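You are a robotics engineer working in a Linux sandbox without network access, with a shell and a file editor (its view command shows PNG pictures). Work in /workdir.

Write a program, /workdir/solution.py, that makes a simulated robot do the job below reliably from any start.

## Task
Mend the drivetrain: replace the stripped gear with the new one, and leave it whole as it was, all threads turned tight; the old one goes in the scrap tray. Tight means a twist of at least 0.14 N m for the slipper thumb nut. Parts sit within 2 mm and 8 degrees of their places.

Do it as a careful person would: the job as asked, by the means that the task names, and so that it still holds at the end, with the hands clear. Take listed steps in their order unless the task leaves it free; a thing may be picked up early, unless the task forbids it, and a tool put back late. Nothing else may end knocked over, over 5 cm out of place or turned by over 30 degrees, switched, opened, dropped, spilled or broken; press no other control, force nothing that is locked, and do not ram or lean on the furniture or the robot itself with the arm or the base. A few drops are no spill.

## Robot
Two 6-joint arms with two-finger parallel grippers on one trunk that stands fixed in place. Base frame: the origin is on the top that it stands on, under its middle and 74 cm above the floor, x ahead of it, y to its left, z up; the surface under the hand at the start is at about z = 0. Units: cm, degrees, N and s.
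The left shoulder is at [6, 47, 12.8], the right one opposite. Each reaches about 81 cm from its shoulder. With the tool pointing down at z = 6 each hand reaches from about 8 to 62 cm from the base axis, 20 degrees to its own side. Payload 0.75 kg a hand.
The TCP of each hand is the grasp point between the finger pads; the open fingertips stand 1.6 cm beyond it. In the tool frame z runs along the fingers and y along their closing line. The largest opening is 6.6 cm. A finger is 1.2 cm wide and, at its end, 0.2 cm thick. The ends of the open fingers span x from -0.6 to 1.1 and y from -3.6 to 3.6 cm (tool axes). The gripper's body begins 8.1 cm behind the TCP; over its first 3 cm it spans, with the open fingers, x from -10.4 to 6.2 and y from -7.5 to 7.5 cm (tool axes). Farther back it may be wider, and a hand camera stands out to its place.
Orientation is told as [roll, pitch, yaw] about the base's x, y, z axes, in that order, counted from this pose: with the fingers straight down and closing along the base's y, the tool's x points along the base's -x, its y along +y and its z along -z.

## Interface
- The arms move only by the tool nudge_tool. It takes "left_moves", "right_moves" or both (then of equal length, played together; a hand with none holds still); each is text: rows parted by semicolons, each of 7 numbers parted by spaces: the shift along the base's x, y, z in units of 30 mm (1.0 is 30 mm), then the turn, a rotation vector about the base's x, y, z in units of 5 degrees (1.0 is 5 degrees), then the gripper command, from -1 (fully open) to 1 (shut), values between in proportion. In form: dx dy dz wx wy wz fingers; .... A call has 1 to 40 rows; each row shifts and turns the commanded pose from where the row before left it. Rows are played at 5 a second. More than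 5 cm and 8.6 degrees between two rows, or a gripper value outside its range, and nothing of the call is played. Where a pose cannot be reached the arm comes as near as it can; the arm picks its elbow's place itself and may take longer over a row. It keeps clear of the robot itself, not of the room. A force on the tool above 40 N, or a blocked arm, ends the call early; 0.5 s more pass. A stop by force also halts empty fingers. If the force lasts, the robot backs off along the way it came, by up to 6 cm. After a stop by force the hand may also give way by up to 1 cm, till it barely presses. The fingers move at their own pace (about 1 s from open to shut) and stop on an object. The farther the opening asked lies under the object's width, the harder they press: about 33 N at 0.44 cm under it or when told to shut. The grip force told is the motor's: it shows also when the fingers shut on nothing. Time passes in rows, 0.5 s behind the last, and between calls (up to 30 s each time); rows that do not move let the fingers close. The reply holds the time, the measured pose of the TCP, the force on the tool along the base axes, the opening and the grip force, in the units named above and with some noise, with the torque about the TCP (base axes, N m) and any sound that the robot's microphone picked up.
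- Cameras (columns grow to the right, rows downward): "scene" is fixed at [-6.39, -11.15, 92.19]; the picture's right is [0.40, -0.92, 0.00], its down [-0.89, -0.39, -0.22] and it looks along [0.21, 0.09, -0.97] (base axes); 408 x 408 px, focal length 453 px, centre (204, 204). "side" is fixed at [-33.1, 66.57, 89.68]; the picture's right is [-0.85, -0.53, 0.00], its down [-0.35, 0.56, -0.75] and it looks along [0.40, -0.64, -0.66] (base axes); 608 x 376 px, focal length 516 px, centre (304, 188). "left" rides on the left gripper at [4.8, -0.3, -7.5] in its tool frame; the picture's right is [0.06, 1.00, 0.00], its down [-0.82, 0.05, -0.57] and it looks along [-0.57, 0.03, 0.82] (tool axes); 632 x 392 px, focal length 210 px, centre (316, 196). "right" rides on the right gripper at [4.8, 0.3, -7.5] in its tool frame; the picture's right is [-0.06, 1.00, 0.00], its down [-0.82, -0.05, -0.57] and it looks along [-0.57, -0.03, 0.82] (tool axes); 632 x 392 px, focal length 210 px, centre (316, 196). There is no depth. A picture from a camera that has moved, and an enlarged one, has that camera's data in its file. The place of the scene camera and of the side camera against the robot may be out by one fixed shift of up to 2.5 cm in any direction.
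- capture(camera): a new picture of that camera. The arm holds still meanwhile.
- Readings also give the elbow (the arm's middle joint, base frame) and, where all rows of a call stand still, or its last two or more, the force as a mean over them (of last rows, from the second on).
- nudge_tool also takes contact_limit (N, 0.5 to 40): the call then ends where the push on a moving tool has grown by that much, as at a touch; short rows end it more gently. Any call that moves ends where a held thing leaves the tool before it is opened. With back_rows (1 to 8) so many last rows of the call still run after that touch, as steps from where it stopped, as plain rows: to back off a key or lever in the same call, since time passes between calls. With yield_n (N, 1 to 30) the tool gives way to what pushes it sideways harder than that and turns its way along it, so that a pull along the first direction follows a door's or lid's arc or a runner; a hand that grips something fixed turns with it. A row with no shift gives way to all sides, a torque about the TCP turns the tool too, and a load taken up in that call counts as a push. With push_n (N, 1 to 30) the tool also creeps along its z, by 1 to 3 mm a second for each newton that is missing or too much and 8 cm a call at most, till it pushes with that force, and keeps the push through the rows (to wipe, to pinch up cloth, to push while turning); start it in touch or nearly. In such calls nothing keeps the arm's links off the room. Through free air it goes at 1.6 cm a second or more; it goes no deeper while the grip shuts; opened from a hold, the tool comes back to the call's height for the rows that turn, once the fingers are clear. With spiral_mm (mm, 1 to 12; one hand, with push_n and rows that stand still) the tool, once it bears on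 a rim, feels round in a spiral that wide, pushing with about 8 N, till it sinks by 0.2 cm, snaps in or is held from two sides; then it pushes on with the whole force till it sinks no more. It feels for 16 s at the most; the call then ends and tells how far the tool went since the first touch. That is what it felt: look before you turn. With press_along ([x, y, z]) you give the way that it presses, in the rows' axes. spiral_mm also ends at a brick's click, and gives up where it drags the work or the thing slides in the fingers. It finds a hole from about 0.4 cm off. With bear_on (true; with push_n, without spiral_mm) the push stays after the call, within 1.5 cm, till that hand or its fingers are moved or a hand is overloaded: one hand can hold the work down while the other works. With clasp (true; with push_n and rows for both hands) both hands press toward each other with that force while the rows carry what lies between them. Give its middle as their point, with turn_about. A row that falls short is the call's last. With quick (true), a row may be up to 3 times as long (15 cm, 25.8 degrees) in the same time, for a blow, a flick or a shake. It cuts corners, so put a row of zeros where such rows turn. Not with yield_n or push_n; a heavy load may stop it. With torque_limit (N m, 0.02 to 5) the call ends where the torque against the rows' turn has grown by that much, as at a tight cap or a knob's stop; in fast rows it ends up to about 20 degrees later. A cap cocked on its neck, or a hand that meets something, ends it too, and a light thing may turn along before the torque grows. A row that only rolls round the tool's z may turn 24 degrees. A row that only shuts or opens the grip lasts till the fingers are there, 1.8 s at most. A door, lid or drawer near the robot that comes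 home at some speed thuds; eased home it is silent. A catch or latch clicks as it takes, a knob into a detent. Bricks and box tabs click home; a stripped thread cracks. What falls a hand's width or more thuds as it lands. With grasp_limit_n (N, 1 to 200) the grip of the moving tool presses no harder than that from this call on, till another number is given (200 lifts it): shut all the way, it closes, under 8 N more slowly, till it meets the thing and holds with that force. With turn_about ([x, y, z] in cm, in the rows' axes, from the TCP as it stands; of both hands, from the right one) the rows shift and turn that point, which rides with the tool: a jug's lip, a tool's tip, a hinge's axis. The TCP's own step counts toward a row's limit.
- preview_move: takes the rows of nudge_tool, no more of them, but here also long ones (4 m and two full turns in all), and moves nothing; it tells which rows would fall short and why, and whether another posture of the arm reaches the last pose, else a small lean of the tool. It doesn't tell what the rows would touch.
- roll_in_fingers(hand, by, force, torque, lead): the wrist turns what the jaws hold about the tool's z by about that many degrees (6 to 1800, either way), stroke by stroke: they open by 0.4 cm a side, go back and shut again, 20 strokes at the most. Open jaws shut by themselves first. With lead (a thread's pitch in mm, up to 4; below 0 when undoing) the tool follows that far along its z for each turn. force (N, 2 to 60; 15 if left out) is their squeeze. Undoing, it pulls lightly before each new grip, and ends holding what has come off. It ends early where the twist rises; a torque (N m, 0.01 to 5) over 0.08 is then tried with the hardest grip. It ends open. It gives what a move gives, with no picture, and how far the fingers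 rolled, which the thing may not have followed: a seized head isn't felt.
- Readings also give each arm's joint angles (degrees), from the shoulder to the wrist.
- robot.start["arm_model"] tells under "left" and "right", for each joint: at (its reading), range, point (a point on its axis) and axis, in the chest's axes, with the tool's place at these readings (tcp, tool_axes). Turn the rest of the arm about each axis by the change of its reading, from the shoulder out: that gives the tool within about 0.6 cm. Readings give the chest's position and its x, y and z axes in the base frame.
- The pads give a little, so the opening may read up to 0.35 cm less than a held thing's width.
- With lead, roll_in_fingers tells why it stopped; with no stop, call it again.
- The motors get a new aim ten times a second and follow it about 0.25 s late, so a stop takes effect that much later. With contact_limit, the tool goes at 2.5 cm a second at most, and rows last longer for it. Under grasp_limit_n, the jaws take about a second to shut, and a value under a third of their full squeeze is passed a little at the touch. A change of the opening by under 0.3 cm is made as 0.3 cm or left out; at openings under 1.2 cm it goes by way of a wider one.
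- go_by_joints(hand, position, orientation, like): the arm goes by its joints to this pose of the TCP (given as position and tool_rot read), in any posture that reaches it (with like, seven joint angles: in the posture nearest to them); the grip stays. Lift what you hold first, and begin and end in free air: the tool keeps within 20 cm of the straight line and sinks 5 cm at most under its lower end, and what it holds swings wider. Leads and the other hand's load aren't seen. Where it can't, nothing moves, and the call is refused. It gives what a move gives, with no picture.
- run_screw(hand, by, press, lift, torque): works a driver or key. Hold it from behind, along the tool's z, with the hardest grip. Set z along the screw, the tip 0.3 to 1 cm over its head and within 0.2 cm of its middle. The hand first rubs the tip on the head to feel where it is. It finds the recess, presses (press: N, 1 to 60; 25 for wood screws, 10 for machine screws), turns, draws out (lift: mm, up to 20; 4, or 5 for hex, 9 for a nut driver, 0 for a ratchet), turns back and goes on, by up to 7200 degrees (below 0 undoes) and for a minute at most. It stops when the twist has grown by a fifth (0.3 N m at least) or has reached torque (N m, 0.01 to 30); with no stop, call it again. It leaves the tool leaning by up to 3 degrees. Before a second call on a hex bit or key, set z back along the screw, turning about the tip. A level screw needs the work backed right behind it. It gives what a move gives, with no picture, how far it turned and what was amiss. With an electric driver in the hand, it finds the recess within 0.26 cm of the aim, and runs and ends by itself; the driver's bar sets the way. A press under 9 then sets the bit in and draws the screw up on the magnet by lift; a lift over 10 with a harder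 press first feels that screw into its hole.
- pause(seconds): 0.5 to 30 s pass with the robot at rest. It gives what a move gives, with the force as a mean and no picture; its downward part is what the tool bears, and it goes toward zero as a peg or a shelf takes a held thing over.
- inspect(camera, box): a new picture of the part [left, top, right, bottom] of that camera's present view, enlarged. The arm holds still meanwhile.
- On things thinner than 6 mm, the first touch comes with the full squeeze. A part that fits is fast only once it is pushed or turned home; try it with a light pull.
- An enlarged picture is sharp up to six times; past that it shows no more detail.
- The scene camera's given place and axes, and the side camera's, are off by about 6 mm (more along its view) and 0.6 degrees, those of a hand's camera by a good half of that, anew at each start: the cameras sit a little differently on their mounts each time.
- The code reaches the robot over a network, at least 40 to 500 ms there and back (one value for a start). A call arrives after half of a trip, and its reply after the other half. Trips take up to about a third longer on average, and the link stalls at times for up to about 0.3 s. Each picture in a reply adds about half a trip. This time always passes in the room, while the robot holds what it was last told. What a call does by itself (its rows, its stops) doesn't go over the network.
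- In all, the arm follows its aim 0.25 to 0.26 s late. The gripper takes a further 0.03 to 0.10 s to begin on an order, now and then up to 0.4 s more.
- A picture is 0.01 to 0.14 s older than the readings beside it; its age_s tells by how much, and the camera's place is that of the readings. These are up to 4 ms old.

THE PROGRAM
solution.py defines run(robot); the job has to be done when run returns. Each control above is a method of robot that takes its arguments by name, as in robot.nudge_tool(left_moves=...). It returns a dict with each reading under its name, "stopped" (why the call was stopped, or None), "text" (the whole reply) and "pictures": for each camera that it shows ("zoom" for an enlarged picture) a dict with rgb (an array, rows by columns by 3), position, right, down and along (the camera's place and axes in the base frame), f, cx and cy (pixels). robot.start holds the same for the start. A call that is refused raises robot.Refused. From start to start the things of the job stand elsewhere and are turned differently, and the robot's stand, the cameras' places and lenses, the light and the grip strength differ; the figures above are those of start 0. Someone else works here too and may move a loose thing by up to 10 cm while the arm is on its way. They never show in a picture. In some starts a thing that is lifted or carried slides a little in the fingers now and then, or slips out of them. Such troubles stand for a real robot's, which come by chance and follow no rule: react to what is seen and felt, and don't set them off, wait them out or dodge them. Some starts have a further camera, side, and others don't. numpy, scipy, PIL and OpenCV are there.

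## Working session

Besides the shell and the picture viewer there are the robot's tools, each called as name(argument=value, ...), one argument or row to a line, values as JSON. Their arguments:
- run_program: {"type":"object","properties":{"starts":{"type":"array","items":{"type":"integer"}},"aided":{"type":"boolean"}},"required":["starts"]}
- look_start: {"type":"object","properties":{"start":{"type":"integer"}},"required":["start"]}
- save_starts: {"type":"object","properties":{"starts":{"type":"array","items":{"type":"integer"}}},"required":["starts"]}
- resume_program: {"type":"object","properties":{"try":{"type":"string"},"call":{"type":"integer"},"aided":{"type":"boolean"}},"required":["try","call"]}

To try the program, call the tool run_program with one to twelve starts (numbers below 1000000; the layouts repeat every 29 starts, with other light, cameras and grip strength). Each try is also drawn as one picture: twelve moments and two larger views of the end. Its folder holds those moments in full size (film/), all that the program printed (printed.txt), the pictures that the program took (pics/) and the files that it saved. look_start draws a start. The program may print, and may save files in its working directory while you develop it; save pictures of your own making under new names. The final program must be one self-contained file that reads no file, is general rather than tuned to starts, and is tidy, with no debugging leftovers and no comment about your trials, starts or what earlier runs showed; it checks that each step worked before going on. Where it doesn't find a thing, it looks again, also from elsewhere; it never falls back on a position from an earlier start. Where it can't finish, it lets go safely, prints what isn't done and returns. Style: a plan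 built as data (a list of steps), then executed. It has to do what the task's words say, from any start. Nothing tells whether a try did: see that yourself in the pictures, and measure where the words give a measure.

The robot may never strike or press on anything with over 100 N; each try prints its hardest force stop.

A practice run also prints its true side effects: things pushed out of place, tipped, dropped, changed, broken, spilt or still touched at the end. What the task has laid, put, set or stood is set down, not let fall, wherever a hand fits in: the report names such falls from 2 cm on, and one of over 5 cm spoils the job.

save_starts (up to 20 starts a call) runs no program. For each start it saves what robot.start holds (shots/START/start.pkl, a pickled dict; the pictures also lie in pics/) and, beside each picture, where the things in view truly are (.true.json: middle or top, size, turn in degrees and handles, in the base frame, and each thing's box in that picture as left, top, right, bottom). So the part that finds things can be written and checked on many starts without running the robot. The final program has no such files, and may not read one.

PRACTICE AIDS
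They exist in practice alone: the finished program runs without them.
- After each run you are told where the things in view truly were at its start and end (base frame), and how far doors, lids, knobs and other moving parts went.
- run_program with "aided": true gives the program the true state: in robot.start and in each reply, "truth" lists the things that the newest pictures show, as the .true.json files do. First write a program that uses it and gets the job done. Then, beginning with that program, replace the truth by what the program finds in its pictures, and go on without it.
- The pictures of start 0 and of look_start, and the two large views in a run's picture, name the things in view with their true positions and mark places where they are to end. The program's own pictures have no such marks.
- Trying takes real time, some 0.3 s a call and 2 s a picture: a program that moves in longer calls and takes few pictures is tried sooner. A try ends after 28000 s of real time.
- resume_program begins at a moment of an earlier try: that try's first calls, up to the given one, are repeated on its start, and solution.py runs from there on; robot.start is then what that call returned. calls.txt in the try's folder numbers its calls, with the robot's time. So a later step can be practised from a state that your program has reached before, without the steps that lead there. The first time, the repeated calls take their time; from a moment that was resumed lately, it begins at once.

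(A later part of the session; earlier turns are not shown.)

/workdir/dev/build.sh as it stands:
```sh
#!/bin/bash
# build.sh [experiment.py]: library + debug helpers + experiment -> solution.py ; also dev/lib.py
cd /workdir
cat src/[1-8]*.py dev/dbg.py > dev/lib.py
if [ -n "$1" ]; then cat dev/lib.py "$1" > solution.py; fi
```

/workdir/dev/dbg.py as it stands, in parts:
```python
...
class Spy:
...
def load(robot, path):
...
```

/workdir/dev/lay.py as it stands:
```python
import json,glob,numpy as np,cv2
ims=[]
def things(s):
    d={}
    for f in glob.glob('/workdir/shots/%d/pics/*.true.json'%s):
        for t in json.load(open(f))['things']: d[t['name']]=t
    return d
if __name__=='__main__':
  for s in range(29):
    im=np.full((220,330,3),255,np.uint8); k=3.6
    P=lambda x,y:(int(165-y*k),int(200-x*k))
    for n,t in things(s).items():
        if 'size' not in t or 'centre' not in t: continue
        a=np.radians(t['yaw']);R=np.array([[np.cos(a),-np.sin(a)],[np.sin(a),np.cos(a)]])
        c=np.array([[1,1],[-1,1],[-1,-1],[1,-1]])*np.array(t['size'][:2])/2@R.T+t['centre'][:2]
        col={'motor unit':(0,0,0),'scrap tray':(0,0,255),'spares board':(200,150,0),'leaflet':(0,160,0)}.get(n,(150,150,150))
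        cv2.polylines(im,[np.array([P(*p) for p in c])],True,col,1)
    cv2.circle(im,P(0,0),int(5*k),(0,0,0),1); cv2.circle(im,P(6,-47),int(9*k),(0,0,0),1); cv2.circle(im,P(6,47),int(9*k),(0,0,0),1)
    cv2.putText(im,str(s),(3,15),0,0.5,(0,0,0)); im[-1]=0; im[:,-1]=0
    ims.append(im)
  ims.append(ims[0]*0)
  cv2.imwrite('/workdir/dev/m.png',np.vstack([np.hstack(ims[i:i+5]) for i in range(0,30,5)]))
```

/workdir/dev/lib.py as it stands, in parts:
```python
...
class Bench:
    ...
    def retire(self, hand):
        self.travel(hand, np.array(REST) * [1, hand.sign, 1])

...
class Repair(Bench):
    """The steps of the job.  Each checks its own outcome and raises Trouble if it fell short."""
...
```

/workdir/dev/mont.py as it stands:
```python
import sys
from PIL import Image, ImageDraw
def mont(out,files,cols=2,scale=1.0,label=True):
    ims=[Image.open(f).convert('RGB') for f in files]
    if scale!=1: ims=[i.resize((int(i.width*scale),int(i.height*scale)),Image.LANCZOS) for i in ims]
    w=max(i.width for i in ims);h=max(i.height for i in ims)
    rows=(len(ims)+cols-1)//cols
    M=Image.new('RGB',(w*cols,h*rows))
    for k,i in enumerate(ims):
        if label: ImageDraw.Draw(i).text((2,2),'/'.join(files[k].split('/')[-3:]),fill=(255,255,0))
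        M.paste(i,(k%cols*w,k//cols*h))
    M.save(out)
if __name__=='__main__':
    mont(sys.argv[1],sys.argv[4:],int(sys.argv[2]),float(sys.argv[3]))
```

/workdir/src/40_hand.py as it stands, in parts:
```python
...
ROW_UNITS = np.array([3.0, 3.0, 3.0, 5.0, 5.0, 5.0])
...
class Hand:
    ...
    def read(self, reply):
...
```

```bash
cd /workdir && sed -n '/===== unscrew_nut/,$p' runs/018_start25/printed.txt | cut -c1-230; sed -n 110,135p runs/018_start0/calls.txt | cut -c1-200
```

```text
===== unscrew_nut c93 t162 mot[18.6, -6.8, 4.5] y-158 t0 sli[20.3, -5.6, 11.0] y-143 t1 str[20.1, -6.1, 8.0] y-158 t0 new[17.1, 16.8, 1.9] y-105 t0
   go r [ 25. -25.  17.] in 1.0 n 1  [ 0.38 -0.12 -0.88 -1.11 -0.79 -0.17]
   go r [ 25.4 -30.6   8. ] in 1.0 n 1  [ 0.29  0.39 -0.08  0.8  -1.05  0.22]
   go r [ 25.4 -30.6   3. ] in 0.5 n 1  [-0.11 -0.22  0.06 -0.15  0.1   0.27]
  load v017 nut [ 0.25 -0.02 -2.34] lean [-0.1 -0.6] yaw -74.6 share 0.85 45 gap 1.96 mot[18.6, -6.8, 4.5] y-158 t0 sli[25.8, -30.3, 1.0] y113 t1 str[20.1, -6.1, 8.0] y-158 t0 new[17.1, 16.8, 1.9] y-105 t0
c102 t176 sink lag 0.41 n 4 r [ 25.66 -30.39   1.76] yaw -0.3 lean 0.2 F [-3. -4. 30.] Mz 0.07 gap 1.98 mot[18.6, -6.8, 4.5] y-158 t0 sli[25.8, -30.3, 0.7] y114 t1 str[20.1, -6.1, 8.0] y-158 t0 new[17.1, 16.8, 1.9] y-105 t0
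c105 t181 released r [ 25.69 -30.36   4.7 ] yaw -0.3 lean 0.6 F [ 1. -0. -9.] Mz -0.06 gap 4.56 mot[18.6, -6.8, 4.5] y-158 t0 sli[25.8, -30.3, 0.7] y114 t0 str[20.1, -6.1, 8.0] y-158 t0 new[17.1, 16.8, 1.9] y-105 t0
===== set_nut_aside c105 t181 mot[18.6, -6.8, 4.5] y-158 t0 sli[25.8, -30.3, 0.7] y114 t0 str[20.1, -6.1, 8.0] y-158 t0 new[17.1, 16.8, 1.9] y-105 t0
   go r [ 25.7 -30.3  14.5] in 1.5 n 1  [-0.22 -0.04  0.08 -0.22  0.08 -0.37]
   go r [ 17. -20.  20.] in 1.0 n 1  [-0.02 -0.22  0.17 -0.77  1.45  0.07]
  see v018 r scrap tray [ 14.48 -24.65   0.34] lean [-0. -0.] yaw 68.3 share 1.00 108 tilt [-1.1 -4.6]
   go r [19.9 -6.6 14.5] in 1.0 n 1  [-0.07  0.22  0.34  0.15 -0.03  0.02]
  see v019 r motor unit [19.9  -6.71  0.5 ] lean [-0.  0.] yaw -158.6 share 1.00 199 tilt [-1.1 -4.1]
   go r [19.9 -6.7 11.6] in 0.15 n 2  [-0.02 -0.05 -0.   -0.08  0.43 -0.27]
  see v020 r motor unit [19.97 -6.63  0.47] lean [-0.  0.] yaw -158.9 share 1.00 181 tilt [-1.  -4.1]
   go r [20.  -6.6  9.6] in 0.12 n 2  [-0.08 -0.02  0.08  0.17 -0.14  0.11]
  see v021 r motor unit [19.96 -6.6   0.46] lean [ 0. -0.] yaw -159.1 share 1.00 151 tilt [-1. -4.]
  grasp stripped gear [-0.12 -0.   -1.54] lean [ 0.1 -0.1] yaw -159.1 gap 4.87
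  load v022 stripped gear [-0.06 -0.01 -1.6 ] lean [ 0.  -0.4] yaw -159.1 share 0.83 74 gap 4.87 mot[18.6, -6.8, 4.5] y-158 t0 sli[25.8, -30.3, 0.7] y114 t0 str[20.2, -6.1, 10.3] y-158 t0 new[17.1, 16.8, 1.9] y-105 t0
   go r [20.2 -6.6 14.5] in 1.5 n 1  [-0.03  0.04 -0.05  0.01 -0.06 -0.1 ]
   go r [ 14.5 -24.6  14.5] in 1.0 n 1  [-0.05 -0.1  -0.97 -1.08  0.59  0.38]
  see v023 r scrap tray [ 14.35 -24.51   0.35] lean [ 0. -0.] yaw 67.9 share 1.00 92 tilt [-1.2 -3.9]
   go r [ 14.3 -24.5   9.3] in 0.6 n 1  [ 0.1   0.08  0.18  0.69 -0.27 -0.15]
  see v024 r scrap tray [ 14.52 -24.49   0.37] lean [-0. -0.] yaw 67.0 share 1.00 85 tilt [-1.  -3.5]
   go r [ 14.5 -24.5   3.1] in 0.5 n 1  [ 0.14 -0.11 -0.05  0.22 -0.37 -0.12]
  load v025 stripped gear [-0.06 -0.01 -1.6 ] lean [ 0.2 -0.1] yaw -159.6 share 0.83 73 gap 4.87 mot[18.6, -6.8, 4.5] y-158 t0 sli[25.8, -30.3, 0.7] y114 t0 str[14.5, -24.2, 1.7] y-156 t1 new[17.1, 16.8, 1.9] y-105 t0
  !! c131 stopped in row 2 (right hand): the force on the tool passed its limit at 50 N (the readings are from after the stop); the commanded pose is now the measured one None []
c131 t216 sink lag 0.77 n 4 r [ 14.52 -24.4    2.29] yaw 0.1 lean 0.2 F [-0. -3.  3.] Mz -0.01 gap 4.87 mot[18.6, -6.8, 4.5] y-158 t0 sli[25.8, -30.3, 0.7] y114 t0 str[14.7, -24.2, 1.0] y-156 t0 new[17.1, 16.8, 1.9] y-105 t0
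c134 t221 released r [ 14.43 -24.31   5.94] yaw 0.2 lean 0.4 F [ 1.  0. -8.] Mz -0.07 gap 6.57 mot[18.6, -6.8, 4.5] y-158 t0 sli[25.8, -30.3, 0.7] y114 t0 str[14.5, -24.5, 0.9] y-156 t0 new[17.1, 16.8, 1.9] y-105 t0
   go r [ 14.4 -24.3  14.5] in 1.5 n 1  [-0.1  -0.25 -0.06 -0.37 -0.08 -0.18]
   go r [ 24. -32.  22.] in 1.0 n 1  [-0.09 -0.31  0.11  1.41 -1.82 -0.04]
===== scrap_old_gear c136 t225 mot[18.6, -6.8, 4.5] y-158 t0 sli[25.8, -30.3, 0.7] y114 t0 str[14.5, -24.5, 0.9] y-156 t0 new[17.1, 16.8, 1.9] y-105 t0
   go l [17.  3. 23.] in 1.0 n 2  [-0.14 -0.06 -0.07 -0.2   0.    0.  ]
  see v027 l motor unit WIDE [20.43 -5.92 -0.33] lean [0. 0.] yaw -157.9 share 1.00 170 tilt [-0.9  1.7]
  see v028 l new gear [17.47 17.17  1.18] lean [ 0.6 -0.3] yaw 12.5 share 1.00 81 tilt [-0.9  1.7]
   go l [17.5 17.2 14.5] in 1.0 n 1  [-0.2  -0.48 -0.88  0.46  0.04  0.1 ]
  see v029 l new gear [17.46 17.06  1.41] lean [0.6 0.3] yaw 13.9 share 1.00 90 tilt [-1.1  1.6]
   go l [17.5 17.1 14.5] in 1.0 n 1  [-0.11 -0.02  0.18 -0.17 -0.19 -0.16]
  see v030 l new gear [17.46 17.1   1.42] lean [0.4 0.5] yaw 13.7 share 1.00 89 tilt [-1.   1.6]
   go l [17.5 17.1  7.1] in 0.4 n 1  [ 0.07  0.04  0.01  0.01 -0.32 -0.05]
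  see v031 l new gear [17.41 17.01  1.44] lean [0.7 0.4] yaw 13.4 share 0.92 83 tilt [-1.   1.6]
   go l [17.4 17.   4.6] in 0.12 n 1  [-0.09 -0.06  0.03 -0.24  0.12 -0.06]
  see v032 l new gear [17.44 16.95  1.45] lean [-0.3  0.4] yaw 13.1 share 0.84 76 tilt [-1.   1.6]
   go l [17.4 17.   3.1] in 0.08 n 6 FAILED [-0.02 -0.05 -0.15  0.35 -0.06 -0.14]
  see v033 l new gear [17.4  17.    1.25] lean [0.2 0.5] yaw 13.0 share 0.84 76 tilt [-1.   1.6]
  grasp new gear [-0.06  0.08 -2.16] lean [0.8 0.6] yaw 21.0 gap 4.87
  load v034 new gear [-0.06  0.03 -2.07] lean [1.  0.7] yaw 21.6 share 0.73 65 gap 4.87 mot[18.6, -6.8, 4.5] y-158 t0 sli[25.8, -30.3, 0.7] y114 t0 str[14.5, -24.5, 0.9] y-156 t0 new[17.1, 16.8, 3.3] y-105 t0
===== take_new_gear c160 t253 mot[18.6, -6.8, 4.5] y-158 t0 sli[25.8, -30.3, 0.7] y114 t0 str[14.5, -24.5, 0.9] y-156 t0 new[17.1, 16.8, 3.3] y-105 t0
110 163.2 s nudge_tool
111 163.4 s inspect
112 164.6 s nudge_tool
113 164.7 s inspect
114 166.7 s nudge_tool
115 170.7 s nudge_tool
116 170.9 s inspect
117 172.0 s nudge_tool
118 174.7 s nudge_tool
119 175.5 s nudge_tool
120 175.7 s inspect
121 177.1 s nudge_tool
122 177.2 s inspect
123 178.6 s nudge_tool
124 178.7 s inspect
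125 179.9 s nudge_tool
126 180.9 s nudge_tool
127 181.9 s nudge_tool
128 183.0 s nudge_tool
129 184.2 s nudge_tool
130 186.1 s nudge_tool
131 187.5 s nudge_tool
132 189.4 s nudge_tool
133 192.6 s nudge_tool
134 192.8 s inspect
135 193.1 s capture
```

```bash
cd /workdir && python dev/mont.py dev/m.png 2 1 runs/018_start0/v022*.jpg runs/018_start0/v023*.jpg runs/018_start0/v024*.jpg runs/018_start0/v025*.jpg runs/018_start0/v033*.jpg runs/018_start0/v034*.jpg
```

```text
(no output)
```

View /workdir/dev/m.png

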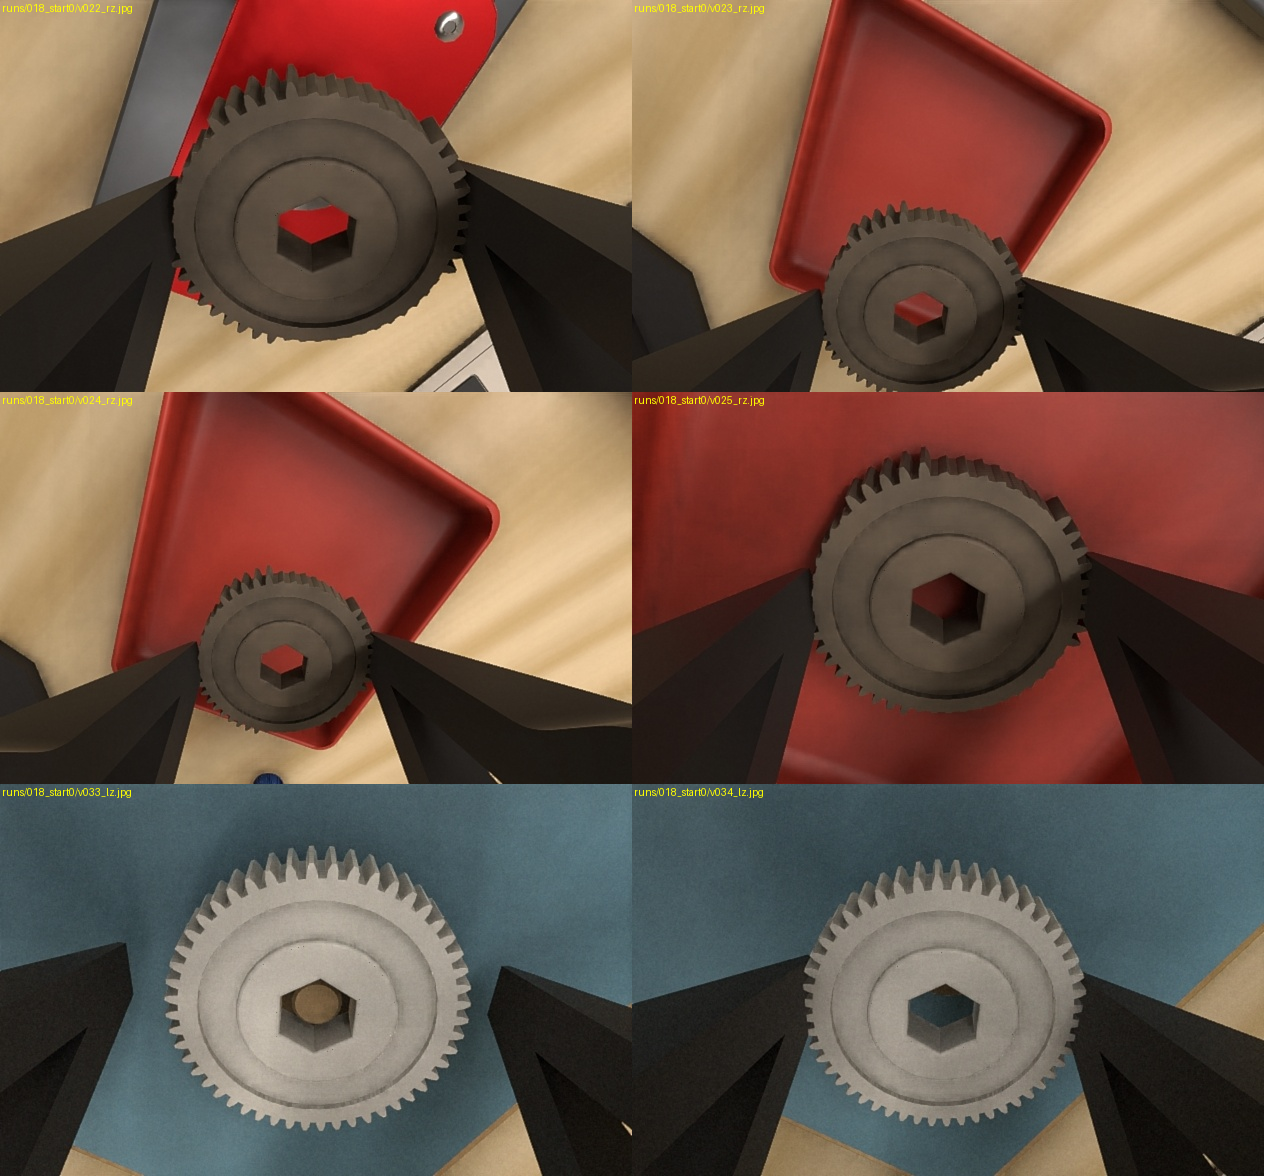

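```bash
cd /workdir && cat > dev/e.py <<'EOF'
import re
def run(robot):
    job = Repair(Spy(robot))
    print(robot.start['chest position'])
    first = True
    for hand, other in ((job.right, job.left), (job.left, job.right)):
        job.retire(other); job.retire(hand)
        for x, y in ((11, -6), (11, -3), (11, 0), (11, 3), (13, -3), (15, -5), (15, 3), (18, 0), (22, -6), (22, 3), (10, 14), (10, -18)):
            out = []
            for z in (9.0, 14.5):
              for sgn in (-1, 1):
                radial = np.degrees(np.arctan2(y, x))
                rows = [np.r_[np.array([x, y, z]) - hand.place, 0, 0, radial - hand.yaw]] + [np.r_[0, 0, 0, 0, 0, sgn * 5.0]] * 30
                text = "; ".join(" ".join(f"{v:.4f}" for v in (*(r / ROW_UNITS), -1)) for r in rows)
                rep = robot.preview_move(**{hand.side + '_moves': text})
                if first: print({k: (v if k != 'pictures' else 0) for k, v in rep.items()}); first = False
                m = re.search(r'rows? (\d+)', rep['text'])
                out.append('%s' % ((int(m.group(1)) - 2) * 5 * sgn if m else 'all') + ('b' if 'body' in rep['text'] else ''))
            print(hand.side, x, y, 'radial %.0f r %.1f' % (radial, np.hypot(x, y)), out)
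EOF
dev/build.sh dev/e.py
```

```text
(no output)
```

run_program(
  starts=[15],
)

```text
start 15: the program ran to its end; ended at 34 s after 98 calls; force stops 0; side effects: none; picture: runs/019_start15/film.png
truly, at the start (base frame, cm): motor unit middle [11.7, -4.4, 4.5], turned -87.0 degrees; new gear middle [11.0, 16.1, 1.9], turned -79.0 degrees; slipper thumb nut middle [11.6, -2.8, 9.2], turned -87.0 degrees; stripped gear middle [11.6, -2.8, 8.0], turned -87.0 degrees; scrap top [10.8, -25.8, 0.4], turned -118.0 degrees; leaflet middle [36.4, -8.6, 13.3], turned -80.0 degrees; spares board middle [8.5, 15.6, 1.0], turned -79.0 degrees; scrap tray middle [10.8, -25.8, 1.4], turned -118.0 degrees; orange phase lead middle [35.4, -50.9, 1.0]; orange bullet plug middle [44.6, -48.7, 1.3], turned -90.0 degrees; second lead board middle [37.8, -50.9, 0.4], turned -90.0 degrees; orange bullet plug middle [44.6, -53.1, 1.3], turned -90.0 degrees; blue phase lead middle [35.4, 36.7, 1.0]
truly, at the end (base frame, cm): motor unit middle [11.7, -4.4, 4.5], turned -87.0 degrees; new gear middle [11.0, 16.1, 1.9], turned -79.0 degrees; slipper thumb nut middle [11.6, -2.8, 9.2], turned -87.0 degrees; stripped gear middle [11.6, -2.8, 8.0], turned -87.0 degrees; scrap top [10.8, -25.8, 0.4], turned -118.0 degrees; blue phase lead middle [35.4, 36.7, 1.0]; scrap tray middle [10.8, -25.8, 1.4], turned -118.0 degrees; first lead board middle [37.8, 41.2, 0.4], turned -90.0 degrees; yellow phase lead middle [35.3, 45.7, 1.0]; leaflet middle [36.4, -8.6, 13.3], turned -80.0 degrees; orange phase lead middle [35.4, -50.9, 1.0]; spares board middle [8.5, 15.6, 1.0], turned -79.0 degrees; second lead board middle [37.8, -50.9, 0.4], turned -90.0 degrees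; orange bullet plug middle [44.6, -48.7, 1.3], turned -90.0 degrees; orange bullet plug middle [44.6, -53.1, 1.3], turned -90.0 degrees
[0.01, 0.01, 12.81]
{'stopped': None, 'text': "right hand would fall short: row 1, 2, 3, 4, 5, 6, 7, 8, 9, 10, 11, 12, 13, 14, 15, 16, 17, 18, 19, 20, 21, 22, 23, 24, 25, 26, 27, 28, 29, 30, 31 (row 1: the arm would meet the robot's body; short by 8.7 cm and 8.0 degrees; no clear posture reaches the last pose from here; it does with the tool turned by [0.0, 15.0, 0.0] degrees about the base axes)", 'right hand would fall short': "row 1, 2, 3, 4, 5, 6, 7, 8, 9, 10, 11, 12, 13, 14, 15, 16, 17, 18, 19, 20, 21, 22, 23, 24, 25, 26, 27, 28, 29, 30, 31 (row 1: the arm would meet the robot's body; short by 8.7 cm and 8.0 degrees; no clear posture reaches the last pose from here; it does with the tool turned by [0.0, 15.0, 0.0] degrees about the base axes)", 'pictures': 0}
right 11 -6 radial -29 r 12.5 ['5b', '-5b', '5b', '-5b']
right 11 -3 radial -15 r 11.4 ['5b', '-5b', '5b', '-5b']
right 11 0 radial 0 r 11.0 ['5b', '-5b', '5b', '-5b']
right 11 3 radial 15 r 11.4 ['5b', '-5b', '5b', '-5b']
right 13 -3 radial -13 r 13.3 ['5b', '-5b', '5b', '-5b']
right 15 -5 radial -18 r 15.8 ['5b', '-5b', '5b', '-5b']
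right 15 3 radial 11 r 15.3 ['5b', '-5b', '5b', '-5b']
right 18 0 radial 0 r 18.0 ['-100', 'all', '-100', 'all']
right 22 -6 radial -15 r 22.8 ['-90', 'all', '-90', 'all']
right 22 3 radial 8 r 22.2 ['-110', 'all', '-110', 'all']
right 10 14 radial 54 r 17.2 ['5b', '-5b', '5b', '-5b']
right 10 -18 radial -61 r 20.6 ['5b', '-5b', '5b', '-5b']
left 11 -6 radial -29 r 12.5 ['5b', '-5b', '5b', '-5b']
left 11 -3 radial -15 r 11.4 ['5b', '-5b', '5b', '-5b']
left 11 0 radial 0 r 11.0 ['5b', '-5b', '5b', '-5b']
left 11 3 radial 15 r 11.4 ['5b', '-5b', '5b', '-5b']
left 13 -3 radial -13 r 13.3 ['5b', '-5b', '5b', '-5b']
left 15 -5 radial -18 r 15.8 ['5b', '-5b', '5b', '-5b']
left 15 3 radial 11 r 15.3 ['5b', '-5b', '5b', '-5b']
left 18 0 radial 0 r 18.0 ['all', '100', 'all', '100']
left 22 -6 radial -15 r 22.8 ['all', '120', 'all', '120']
left 22 3 radial 8 r 22.2 ['all', '95', 'all', '100']
left 10 14 radial 54 r 17.2 ['5b', '-5b', '5b', '-5b']
left 10 -18 radial -61 r 20.6 ['5b', '-5b', '5b', '-5b']
```

```bash
cd /workdir && ls runs/018_start15/film runs/019_start15/film; python dev/mont.py dev/m.png 2 1.3 start0/pics/000_side.png start0/pics/000_scene.png $(ls runs/018_start15/film/* | tail -1) $(ls runs/018_start0/film/* | sed -n 3p); cat runs/018_start15/calls.txt
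```

```text
runs/018_start15/film:
00_0s.png
01_0s.png
02_5s.png
03_5s.png
04_5s.png
05_11s.png
06_11s.png
07_16s.png
08_16s.png
09_16s.png
10_21s.png
11_21s.png

runs/019_start15/film:
00_0s.png
01_5s.png
02_5s.png
03_10s.png
04_15s.png
05_15s.png
06_20s.png
07_20s.png
08_25s.png
09_31s.png
10_31s.png
11_34s.png
1 2.7 s nudge_tool
2 3.0 s capture
3 5.4 s nudge_tool
4 5.7 s capture
5 8.1 s nudge_tool
6 8.4 s capture
7 10.8 s nudge_tool
8 11.1 s capture
9 13.0 s nudge_tool
10 16.4 s nudge_tool
11 17.6 s nudge_tool
12 17.9 s capture
13 20.0 s nudge_tool
14 21.0 s nudge_tool
```

View /workdir/dev/m.png

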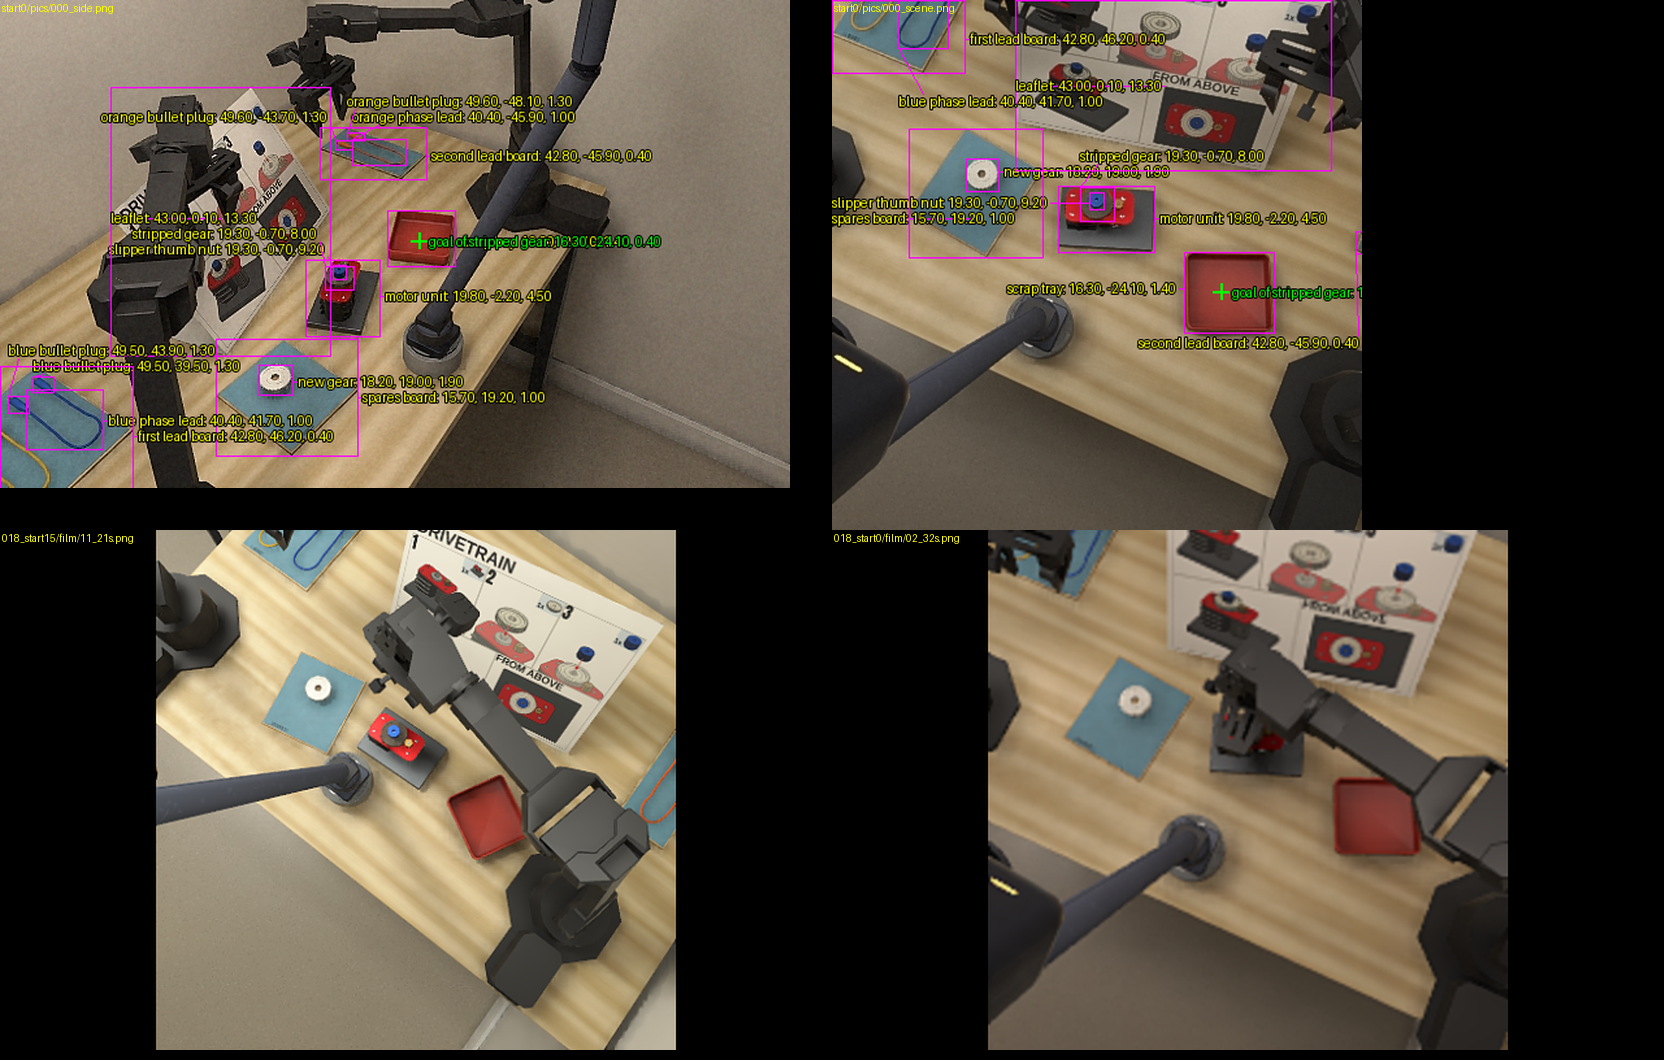

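```bash
cd /workdir && cat > dev/e.py <<'EOF'
import re
def run(robot):
    job = Repair(Spy(robot))
    job.retire(job.left); job.retire(job.right)
    for hand, yaws in ((job.right, range(-120, 226, 15)), (job.left, range(-225, 121, 15))):
        print(hand.side, 'yaw   ', ' '.join('%4d' % v for v in yaws))
        for y, z in ((-7, 10), (-3, 10), (0, 10), (3, 10), (0, 16), (0, 23)) + (((-15, 3), (-22, 3), (-26, 3), (-22, 15)) if hand is job.right else ((12, 3), (16, 3), (20, 3), (16, 15))):
            out = []
            for yaw in yaws:
                rows = [np.r_[np.array([26, y, z]) - hand.place, 0, 0, 0]] + [np.r_[0, 0, 0, 0, 0, (yaw - hand.yaw) / 3]] * 3 + [np.r_[-4.0, 0, 0, 0, 0, 0]] + [np.r_[-0.5, 0, 0, 0, 0, 0]] * 34
                text = "; ".join(" ".join(f"{v:.4f}" for v in (*(r / ROW_UNITS), -1)) for r in rows)
                rep = robot.preview_move(**{hand.side + '_moves': text})
                m = re.search(r'\(row (\d+): ([^;]*)', rep['text'])
                n = int(m.group(1)) if m else 40
                out.append('%4s' % ('x' if n <= 5 else '%.1f' % (22 - 0.5 * (n - 6))))
            print('y %3d z %2d ' % (y, z), ' '.join(out))
EOF
dev/build.sh dev/e.py
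```

```text
(no output)
```

run_program(
  starts=[15],
)

```text
start 15: the program ran to its end; ended at 149 s after 482 calls; force stops 0; side effects: none; picture: runs/020_start15/film.png
truly, at the start (base frame, cm): motor unit middle [11.7, -4.4, 4.5], turned -87.0 degrees; new gear middle [11.0, 16.1, 1.9], turned -79.0 degrees; slipper thumb nut middle [11.6, -2.8, 9.2], turned -87.0 degrees; stripped gear middle [11.6, -2.8, 8.0], turned -87.0 degrees; scrap top [10.8, -25.8, 0.4], turned -118.0 degrees; leaflet middle [36.4, -8.6, 13.3], turned -80.0 degrees; spares board middle [8.5, 15.6, 1.0], turned -79.0 degrees; scrap tray middle [10.8, -25.8, 1.4], turned -118.0 degrees; orange phase lead middle [35.4, -50.9, 1.0]; orange bullet plug middle [44.6, -48.7, 1.3], turned -90.0 degrees; second lead board middle [37.8, -50.9, 0.4], turned -90.0 degrees; orange bullet plug middle [44.6, -53.1, 1.3], turned -90.0 degrees; blue phase lead middle [35.4, 36.7, 1.0]
truly, at the end (base frame, cm): motor unit middle [11.7, -4.4, 4.5], turned -87.0 degrees; new gear middle [11.0, 16.1, 1.9], turned -79.0 degrees; slipper thumb nut middle [11.6, -2.8, 9.2], turned -87.0 degrees; stripped gear middle [11.6, -2.8, 8.0], turned -87.0 degrees; scrap top [10.8, -25.8, 0.4], turned -118.0 degrees; blue phase lead middle [35.4, 36.7, 1.0]; scrap tray middle [10.8, -25.8, 1.4], turned -118.0 degrees; first lead board middle [37.8, 41.2, 0.4], turned -90.0 degrees; yellow phase lead middle [35.3, 45.7, 1.0]; leaflet middle [36.4, -8.6, 13.3], turned -80.0 degrees; orange phase lead middle [35.4, -50.9, 1.0]; spares board middle [8.5, 15.6, 1.0], turned -79.0 degrees; second lead board middle [37.8, -50.9, 0.4], turned -90.0 degrees; orange bullet plug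 middle [44.6, -48.7, 1.3], turned -90.0 degrees; orange bullet plug middle [44.6, -53.1, 1.3], turned -90.0 degrees
10     x    x 17.5 17.5 17.5 17.5 17.5 17.5 17.5 17.5 17.5 17.0 17.0 17.0 17.0 17.0 17.0 17.0 17.0 17.0 17.0 17.0 17.5 17.5
y   3 z 10     x    x 18.5 18.5 18.5 18.5 18.5 18.5 18.0 18.0 18.0 18.0 18.0 17.5 17.5 17.5 17.5 17.5 17.5 17.5 17.5 18.0 18.0 18.0
y   0 z 16     x    x 17.5 17.5 17.5 17.5 17.5 17.5 17.5 17.5 17.5 17.0 17.0 17.0 17.0 17.0 17.0 17.0 17.0 17.0 17.0 17.0 17.5 17.5
y   0 z 23     x    x 17.5 17.5 17.5 17.5 17.5 17.5 17.5 17.5 17.5 17.0 17.0 17.0 17.0 17.0 17.0 17.0 17.0 17.0 17.0 17.0 17.5 17.5
y -15 z  3     x 17.5 14.0 14.0 14.5 14.0 14.0 14.0 14.0 14.0 13.5 13.5 13.5 13.5 13.5 13.5 13.5 13.5 13.5 13.5 13.5 13.5 14.0 14.0
y -22 z  3     x 15.0 12.5 12.5 12.5 12.5 12.5 12.5 12.5 12.5 12.0 12.0 12.0 12.0 11.5 11.5 11.5 11.5 11.5 12.0 12.0 12.0 12.0 12.0
y -26 z  3  21.0 14.0 11.5 11.5 11.5 11.5 11.5 11.5 11.5 11.5 11.0 11.0 11.0 11.0 11.0 10.5 10.5 11.0 11.0 11.0 11.0 11.0 11.0 11.5
y -22 z 15     x 15.5 12.5 12.5 12.5 12.5 12.5 12.5 12.5 12.5 12.0 12.0 12.0 12.0 11.5 11.5 11.5 11.5 11.5 12.0 12.0 12.0 12.0 12.0
left yaw    -225 -210 -195 -180 -165 -150 -135 -120 -105  -90  -75  -60  -45  -30  -15    0   15   30   45   60   75   90  105  120
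y  -7 z 10  19.0 19.0 18.5 18.5 18.5 18.5 18.0 18.0 18.0 18.0 18.0 18.5 18.5 18.5 18.5 18.5 19.0 19.0 19.0 19.0 19.0 19.0    x    x
y  -3 z 10  18.0 18.0 18.0 17.5 17.5 17.5 17.5 17.5 17.0 17.0 17.5 17.5 17.5 17.5 17.5 18.0 18.0 18.0 18.0 18.0 18.5 18.5    x    x
y   0 z 10  17.5 17.0 17.0 17.0 17.0 16.5 16.5 16.5 16.5 16.5 16.5 16.5 16.5 17.0 17.0 17.0 17.0 17.5 17.5 17.5 17.5 17.5    x    x
y   3 z 10  16.5 16.5 16.5 16.0 16.0 16.0 16.0 16.0 16.0 16.0 16.0 16.0 16.0 16.0 16.5 16.5 16.5 16.5 17.0 17.0 17.0 17.0 21.5    x
y   0 z 16  17.5 17.0 17.0 17.0 17.0 16.5 16.5 16.5 16.5 16.5 16.5 16.5 16.5 17.0 17.0 17.0 17.0 17.5 17.5 17.5 17.5 17.5    x    x
y   0 z 23  17.5 17.0 17.0 17.0 17.0 16.5 16.5 16.5 16.5 16.5 16.5 16.5 16.5 17.0 17.0 17.0 17.0 17.5 17.5 17.5 17.5 17.5 22.0    x
y  12 z  3  14.5 14.5 14.5 14.0 14.0 14.0 14.0 13.5 13.5 13.5 13.5 14.0 14.0 14.0 14.0 14.5 14.5 14.5 14.5 15.0 15.0 15.0 18.5    x
y  16 z  3  13.5 13.5 13.5 13.0 13.0 13.0 13.0 13.0 13.0 13.0 13.0 13.0 13.0 13.0 13.5 13.5 13.5 13.5 13.5 14.0 14.0 14.0 17.5    x
y  20 z  3  12.5 12.5 12.5 12.5 12.0 12.0 12.0 12.0 12.0 12.0 12.0 12.0 12.0 12.0 12.5 12.5 12.5 12.5 13.0 13.0 13.0 13.0 16.0    x
y  16 z 15  13.5 13.5 13.5 13.0 13.0 13.0 13.0 13.0 12.5 13.0 13.0 13.0 13.0 13.0 13.0 13.5 13.5 13.5 14.0 14.0 14.0 14.0 17.0    x
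```

```bash
cd /workdir && head -8 runs/020_start15/printed.txt; python - <<'EOF'
import pickle,sys,numpy as np
sys.path.insert(0,'dev')
from lay import things
np.set_printoptions(suppress=True,precision=3,linewidth=200)
for s in range(29):
    t=things(s); st=pickle.load(open('shots/%d/start.pkl'%s,'rb'))
    g=lambda n:(t[n]['centre'][:2] if n in t else None)
    print(s,'shaft',g('stripped gear'),'myaw',t['motor unit']['yaw'],'new',g('new gear'),'tray',g('scrap tray'),'leaf',g('leaflet'),t['leaflet']['yaw'],'chest',st['chest position'],'R',st['right_position'],'L',st['left_position'])
st=pickle.load(open('shots/15/start.pkl','rb'))
print(st['arm_model']['right'])
print(st['text'])
EOF
```

```text
right yaw    -120 -105  -90  -75  -60  -45  -30  -15    0   15   30   45   60   75   90  105  120  135  150  165  180  195  210  225
y  -7 z 10     x 20.5 16.0 16.0 16.0 16.0 16.0 16.0 16.0 16.0 15.5 15.5 15.5 15.5 15.0 15.0 15.0 15.0 15.0 15.5 15.5 15.5 15.5 16.0
y  -3 z 10     x 22.0 17.0 17.0 17.0 17.0 17.0 17.0 17.0 16.5 16.5 16.5 16.5 16.5 16.0 16.0 16.0 16.0 16.0 16.5 16.5 16.5 16.5 16.5
y   0 z 10     x    x 17.5 17.5 17.5 17.5 17.5 17.5 17.5 17.5 17.5 17.0 17.0 17.0 17.0 17.0 17.0 17.0 17.0 17.0 17.0 17.0 17.5 17.5
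y   3 z 10     x    x 18.5 18.5 18.5 18.5 18.5 18.5 18.0 18.0 18.0 18.0 18.0 17.5 17.5 17.5 17.5 17.5 17.5 17.5 17.5 18.0 18.0 18.0
y   0 z 16     x    x 17.5 17.5 17.5 17.5 17.5 17.5 17.5 17.5 17.5 17.0 17.0 17.0 17.0 17.0 17.0 17.0 17.0 17.0 17.0 17.0 17.5 17.5
y   0 z 23     x    x 17.5 17.5 17.5 17.5 17.5 17.5 17.5 17.5 17.5 17.0 17.0 17.0 17.0 17.0 17.0 17.0 17.0 17.0 17.0 17.0 17.5 17.5
y -15 z  3     x 17.5 14.0 14.0 14.5 14.0 14.0 14.0 14.0 14.0 13.5 13.5 13.5 13.5 13.5 13.5 13.5 13.5 13.5 13.5 13.5 13.5 14.0 14.0
0 shaft [19.3, -0.7] myaw -69.0 new [18.2, 19.0] tray [16.3, -24.1] leaf [43.0, 0.1] -78.0 chest [-0.0, 0.0, 12.81] R [35.68, -21.47, 23.16] L [32.76, 12.94, 23.12]
1 shaft [19.0, -0.4] myaw -109.0 new [16.5, 20.3] tray [12.5, -26.3] leaf [39.6, -1.0] -92.0 chest [0.01, -0.01, 12.8] R [32.17, -14.51, 23.15] L [33.66, 10.51, 23.11]
2 shaft [20.2, 3.2] myaw -101.0 new [17.9, 20.8] tray [14.2, -23.7] leaf [43.1, 1.0] -88.0 chest [0.01, -0.0, 12.8] R [33.27, -11.61, 23.03] L [29.95, 18.68, 27.34]
3 shaft [16.9, -0.9] myaw -79.0 new [16.2, 20.3] tray [13.2, -26.2] leaf [39.9, -0.4] -80.0 chest [-0.01, -0.02, 12.8] R [32.16, -14.48, 23.13] L [33.61, 10.68, 23.13]
4 shaft [16.1, -5.1] myaw -103.0 new [18.0, 17.6] tray [12.4, -25.8] leaf [43.1, -0.6] -106.0 chest [-0.02, 0.01, 12.81] R [31.32, -27.73, 33.92] L [34.65, 6.38, 23.0]
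5 shaft [15.1, -4.9] myaw -83.0 new [10.5, 14.8] tray [12.7, -26.9] leaf [36.0, -3.9] -94.0 chest [0.01, 0.02, 12.81] R [40.04, -37.5, 27.73] L [28.78, 1.72, 23.04]
6 shaft [18.0, -3.7] myaw -66.0 new [16.2, 14.0] tray [17.5, -24.9] leaf [40.2, -9.1] -83.0 chest [-0.01, -0.0, 12.8] R [27.28, -22.43, 31.7] L [34.11, 8.67, 23.04]
7 shaft [16.7, -6.0] myaw -91.0 new [10.1, 15.6] tray [10.5, -28.1] leaf [38.7, -5.5] -86.0 chest [-0.01, 0.0, 12.81] R [31.39, -27.71, 32.68] L [39.57, 47.07, 20.35]
8 shaft [15.3, 1.7] myaw -59.0 new [16.6, 19.4] tray [17.6, -25.2] leaf [42.5, -0.2] -80.0 chest [0.01, 0.0, 12.8] R [33.47, -11.16, 23.04] L [32.2, 14.44, 23.07]
9 shaft [20.4, -6.7] myaw -119.0 new [18.0, 16.2] tray [12.7, -27.0] leaf [42.1, -4.7] -81.0 chest [-0.02, -0.0, 12.79] R [41.24, -37.76, 23.22] L [28.67, 2.65, 23.0]
10 shaft [15.9, -4.3] myaw -114.0 new [18.1, 22.2] tray [14.2, -25.8] leaf [41.8, 1.6] -73.0 chest [-0.0, -0.01, 12.81] R [34.83, -22.98, 23.18] L [35.09, 3.6, 22.97]
11 shaft [15.7, -2.3] myaw -105.0 new [12.2, 19.0] tray [8.9, -21.9] leaf [39.6, 0.9] -94.0 chest [-0.0, -0.0, 12.79] R [31.53, -15.7, 23.16] L [33.31, 11.68, 26.96]
12 shaft [20.3, -5.4] myaw -69.0 new [16.8, 18.3] tray [13.6, -26.8] leaf [40.8, -4.6] -92.0 chest [-0.0, -0.01, 12.8] R [33.21, -25.33, 26.49] L [34.47, 7.26, 23.01]
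13 shaft [20.2, -0.1] myaw -83.0 new [15.3, 23.0] tray [17.0, -23.7] leaf [43.6, -1.3] -80.0 chest [-0.0, -0.01, 12.81] R [32.47, -13.75, 23.15] L [33.02, 12.39, 27.12]
14 shaft [21.2, -0.3] myaw -77.0 new [17.6, 18.8] tray [16.8, -25.1] leaf [43.7, -4.0] -96.0 chest [-0.01, 0.01, 12.81] R [36.2, -20.73, 23.18] L [33.89, 9.51, 23.04]
15 shaft [11.6, -2.8] myaw -87.0 new [11.0, 16.1] tray [10.8, -25.8] leaf [36.4, -8.6] -80.0 chest [0.01, 0.01, 12.81] R [30.07, -29.08, 31.91] L [28.7, 2.39, 23.0]
16 shaft [22.7, 0.0] myaw -87.0 new [18.1, 22.4] tray [13.0, -23.5] leaf [42.6, 0.6] -85.0 chest [-0.01, -0.0, 12.8] R [33.11, -11.89, 23.05] L [31.65, 15.54, 23.16]
17 shaft [18.0, 2.4] myaw -89.0 new [17.3, 23.0] tray [15.8, -19.8] leaf [39.7, -2.0] -84.0 chest [0.0, 0.01, 12.8] R [27.61, -8.54, 27.24] L [29.79, 19.06, 27.93]
18 shaft [19.0, 0.2] myaw -117.0 new [17.7, 23.0] tray [17.0, -24.6] leaf [41.7, -0.9] -88.0 chest [0.01, 0.01, 12.8] R [30.97, -16.8, 23.15] L [32.33, 14.2, 28.26]
19 shaft [20.0, 2.6] myaw -77.0 new [17.3, 22.4] tray [14.9, -20.0] leaf [44.3, -2.8] -82.0 chest [0.0, -0.01, 12.8] R [34.28, -8.54, 23.06] L [30.8, 17.34, 23.21]
20 shaft [17.2, -0.3] myaw -102.0 new [18.0, 19.6] tray [16.0, -23.9] leaf [40.1, -1.3] -88.0 chest [0.02, 0.01, 12.82] R [31.53, -15.8, 23.09] L [32.89, 12.78, 27.17]
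21 shaft [13.7, 0.1] myaw -69.0 new [13.2, 22.5] tray [9.8, -25.2] leaf [37.4, -4.8] -90.0 chest [-0.01, 0.0, 12.8] R [32.28, -14.37, 27.96] L [33.87, 9.89, 25.38]
22 shaft [19.3, -1.4] myaw -134.0 new [16.9, 19.1] tray [16.2, -26.4] leaf [39.9, -2.8] -91.0 chest [0.0, 0.01, 12.8] R [35.24, -22.36, 23.22] L [33.61, 10.6, 23.07]
23 shaft [20.7, 0.1] myaw -126.0 new [14.9, 21.3] tray [16.2, -25.0] leaf [43.7, -0.3] -96.0 chest [-0.01, -0.0, 12.78] R [31.26, -16.37, 23.16] L [31.84, 15.16, 23.15]
24 shaft [20.2, 1.8] myaw -127.0 new [16.0, 19.3] tray [12.3, -25.7] leaf [44.3, 0.8] -88.0 chest [0.01, -0.01, 12.82] R [33.57, -10.8, 23.08] L [33.61, 10.59, 23.1]
25 shaft [19.8, -5.5] myaw -154.0 new [17.1, 16.8] tray [14.8, -24.2] leaf [42.7, -2.9] -100.0 chest [-0.0, 0.01, 12.8] R [33.86, -24.39, 26.9] L [28.77, 1.57, 23.01]
26 shaft [20.0, -5.3] myaw -62.0 new [17.5, 11.7] tray [16.8, -30.6] leaf [42.6, -5.3] -89.0 chest [-0.0, 0.0, 12.8] R [29.62, -29.57, 35.33] L [34.91, 4.62, 22.99]
27 shaft [17.6, -4.5] myaw -76.0 new [15.4, 22.0] tray [16.2, -23.4] leaf [43.9, -2.3] -74.0 chest [-0.01, 0.01, 12.78] R [30.36, -17.99, 29.15] L [34.45, 7.36, 23.08]
28 shaft [18.6, -4.5] myaw -59.0 new [17.1, 14.5] tray [15.6, -27.0] leaf [42.0, -8.2] -97.0 chest [0.0, -0.0, 12.79] R [31.59, -27.35, 30.43] L [34.46, 7.2, 23.03]
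{'at': [36.71, -8.4, 0.0, 81.88, -0.09, 107.35, 36.49], 'range': [[-175.0, 175.0], [-104.0, 70.0], [0.0, 0.0], [2.0, 178.0], [-175.0, 175.0], [-105.0, 126.0], [-175.0, 175.0]], 'point': [[6.0, -47.0, -4.8], [6.0, -47.0, 0.0], [6.0, -47.0, 0.0], [7.21, -46.1, 30.55], [22.58, -34.64, 36.24], [30.27, -28.9, 39.08], [30.16, -29.01, 28.61]], 'axis': [[0.0, 0.0, 1.0], [-0.5978, 0.8017, 0.0], [0.0, 0.0, 0.0], [-0.5978, 0.8017, 0.0], [0.7686, 0.5731, 0.2843], [-0.5974, 0.8019, -0.0015], [-0.0108, -0.0099, -0.9999]], 'slides': [False, False, False, False, False, False, False], 'tcp': [30.06, -29.1, 19.11], 'tool_axes': [[-0.9999, -0.0026, 0.01], [-0.0027, 0.9999, -0.0099], [-0.01, -0.0099, -0.9999]]}
time_s: 0.0
left_position: [28.7, 2.39, 23.0]
left_tool_rot: [0.9, 0.5, -0.2]
left_ft_force: [-1.6, 2.2, -2.1]
left_moment: [-0.06, -0.03, 0.0]
left_finger_gap: 6.59
left_grasp_force: 0.1
left_joint angles: [63.0, 33.9, 0.0, 39.4, 0.0, 107.7, 62.7]
left_elbow: [15.8, 27.69, 34.39]
right_position: [30.07, -29.08, 31.91]
right_tool_rot: [-0.6, 0.6, 0.2]
right_ft_force: [0.8, -0.4, -0.1]
right_moment: [0.06, -0.02, -0.01]
right_finger_gap: 6.59
right_grasp_force: 0.0
right_joint angles: [36.7, -8.4, 0.0, 81.9, -0.1, 107.4, 36.5]
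right_elbow: [7.2, -46.08, 43.4]
chest position: [0.01, 0.01, 12.81]
chest axes: [[1.0, 0.0004, 0.0], [-0.0004, 1.0, 0.0], [0.0, 0.0, 1.0]]
```

```bash
cd /workdir && cat > dev/e.py <<'EOF'
import re
def run(robot):
    job = Repair(Spy(robot))
    def pv(hand, rows):
        text = "; ".join(" ".join(f"{v:.4f}" for v in (*(np.array(r, float) / ROW_UNITS), -1)) for r in rows)
        return robot.preview_move(**{hand.side + '_moves': text})['text']
    hand = job.right
    print('from start', pv(hand, [np.r_[np.array([7.5, -2.7, 6]) - hand.place, 0, 0, 0]]))
    print('from start', pv(hand, [np.r_[np.array([12, -4, 6]) - hand.place, 0, 0, 0]]))
    job.retire(job.left); job.retire(job.right)
    for r, z in ((25, 15), (25, 35), (35, 40), (45, 20), (60, 15)):
        P = lambda a: np.array([6 + r * np.cos(np.radians(a)), -47 + r * np.sin(np.radians(a)), z])
        rows = [np.r_[P(60) - hand.place, 0, 0, 0]] + [np.r_[P(a + 2) - P(a), 0, 0, 0] for a in range(60, 110, 2)]
        print(r, z, pv(hand, rows)[:330])
    for r, z in ((25, 15),):
        P = lambda a: np.array([6 + r * np.cos(np.radians(a)), -47 + r * np.sin(np.radians(a)), z])
        rows = [np.r_[P(0) - hand.place, 0, 0, 0]] + [np.r_[P(a - 4) - P(a), 0, 0, -4] for a in range(0, -120, -4)]
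        print('other way', r, z, pv(hand, rows)[:330])
    for a in (74, 78, 80, 83, 86, 88, 90, 95):
        p = [6 + 25 * np.cos(np.radians(a)), -47 + 25 * np.sin(np.radians(a)), 20]
        print(a, pv(hand, [np.r_[np.array(p) - hand.place, 0, 0, 0]]))
        try:
            hand.read(robot.go_by_joints(hand='right', position=p, orientation=[0, 0, 0])); print('   went', hand.place, hand.joints, hand.reply['stopped'])
        except robot.Refused as e: print('   refused', e)
EOF
dev/build.sh dev/e.py
```

```text
(no output)
```

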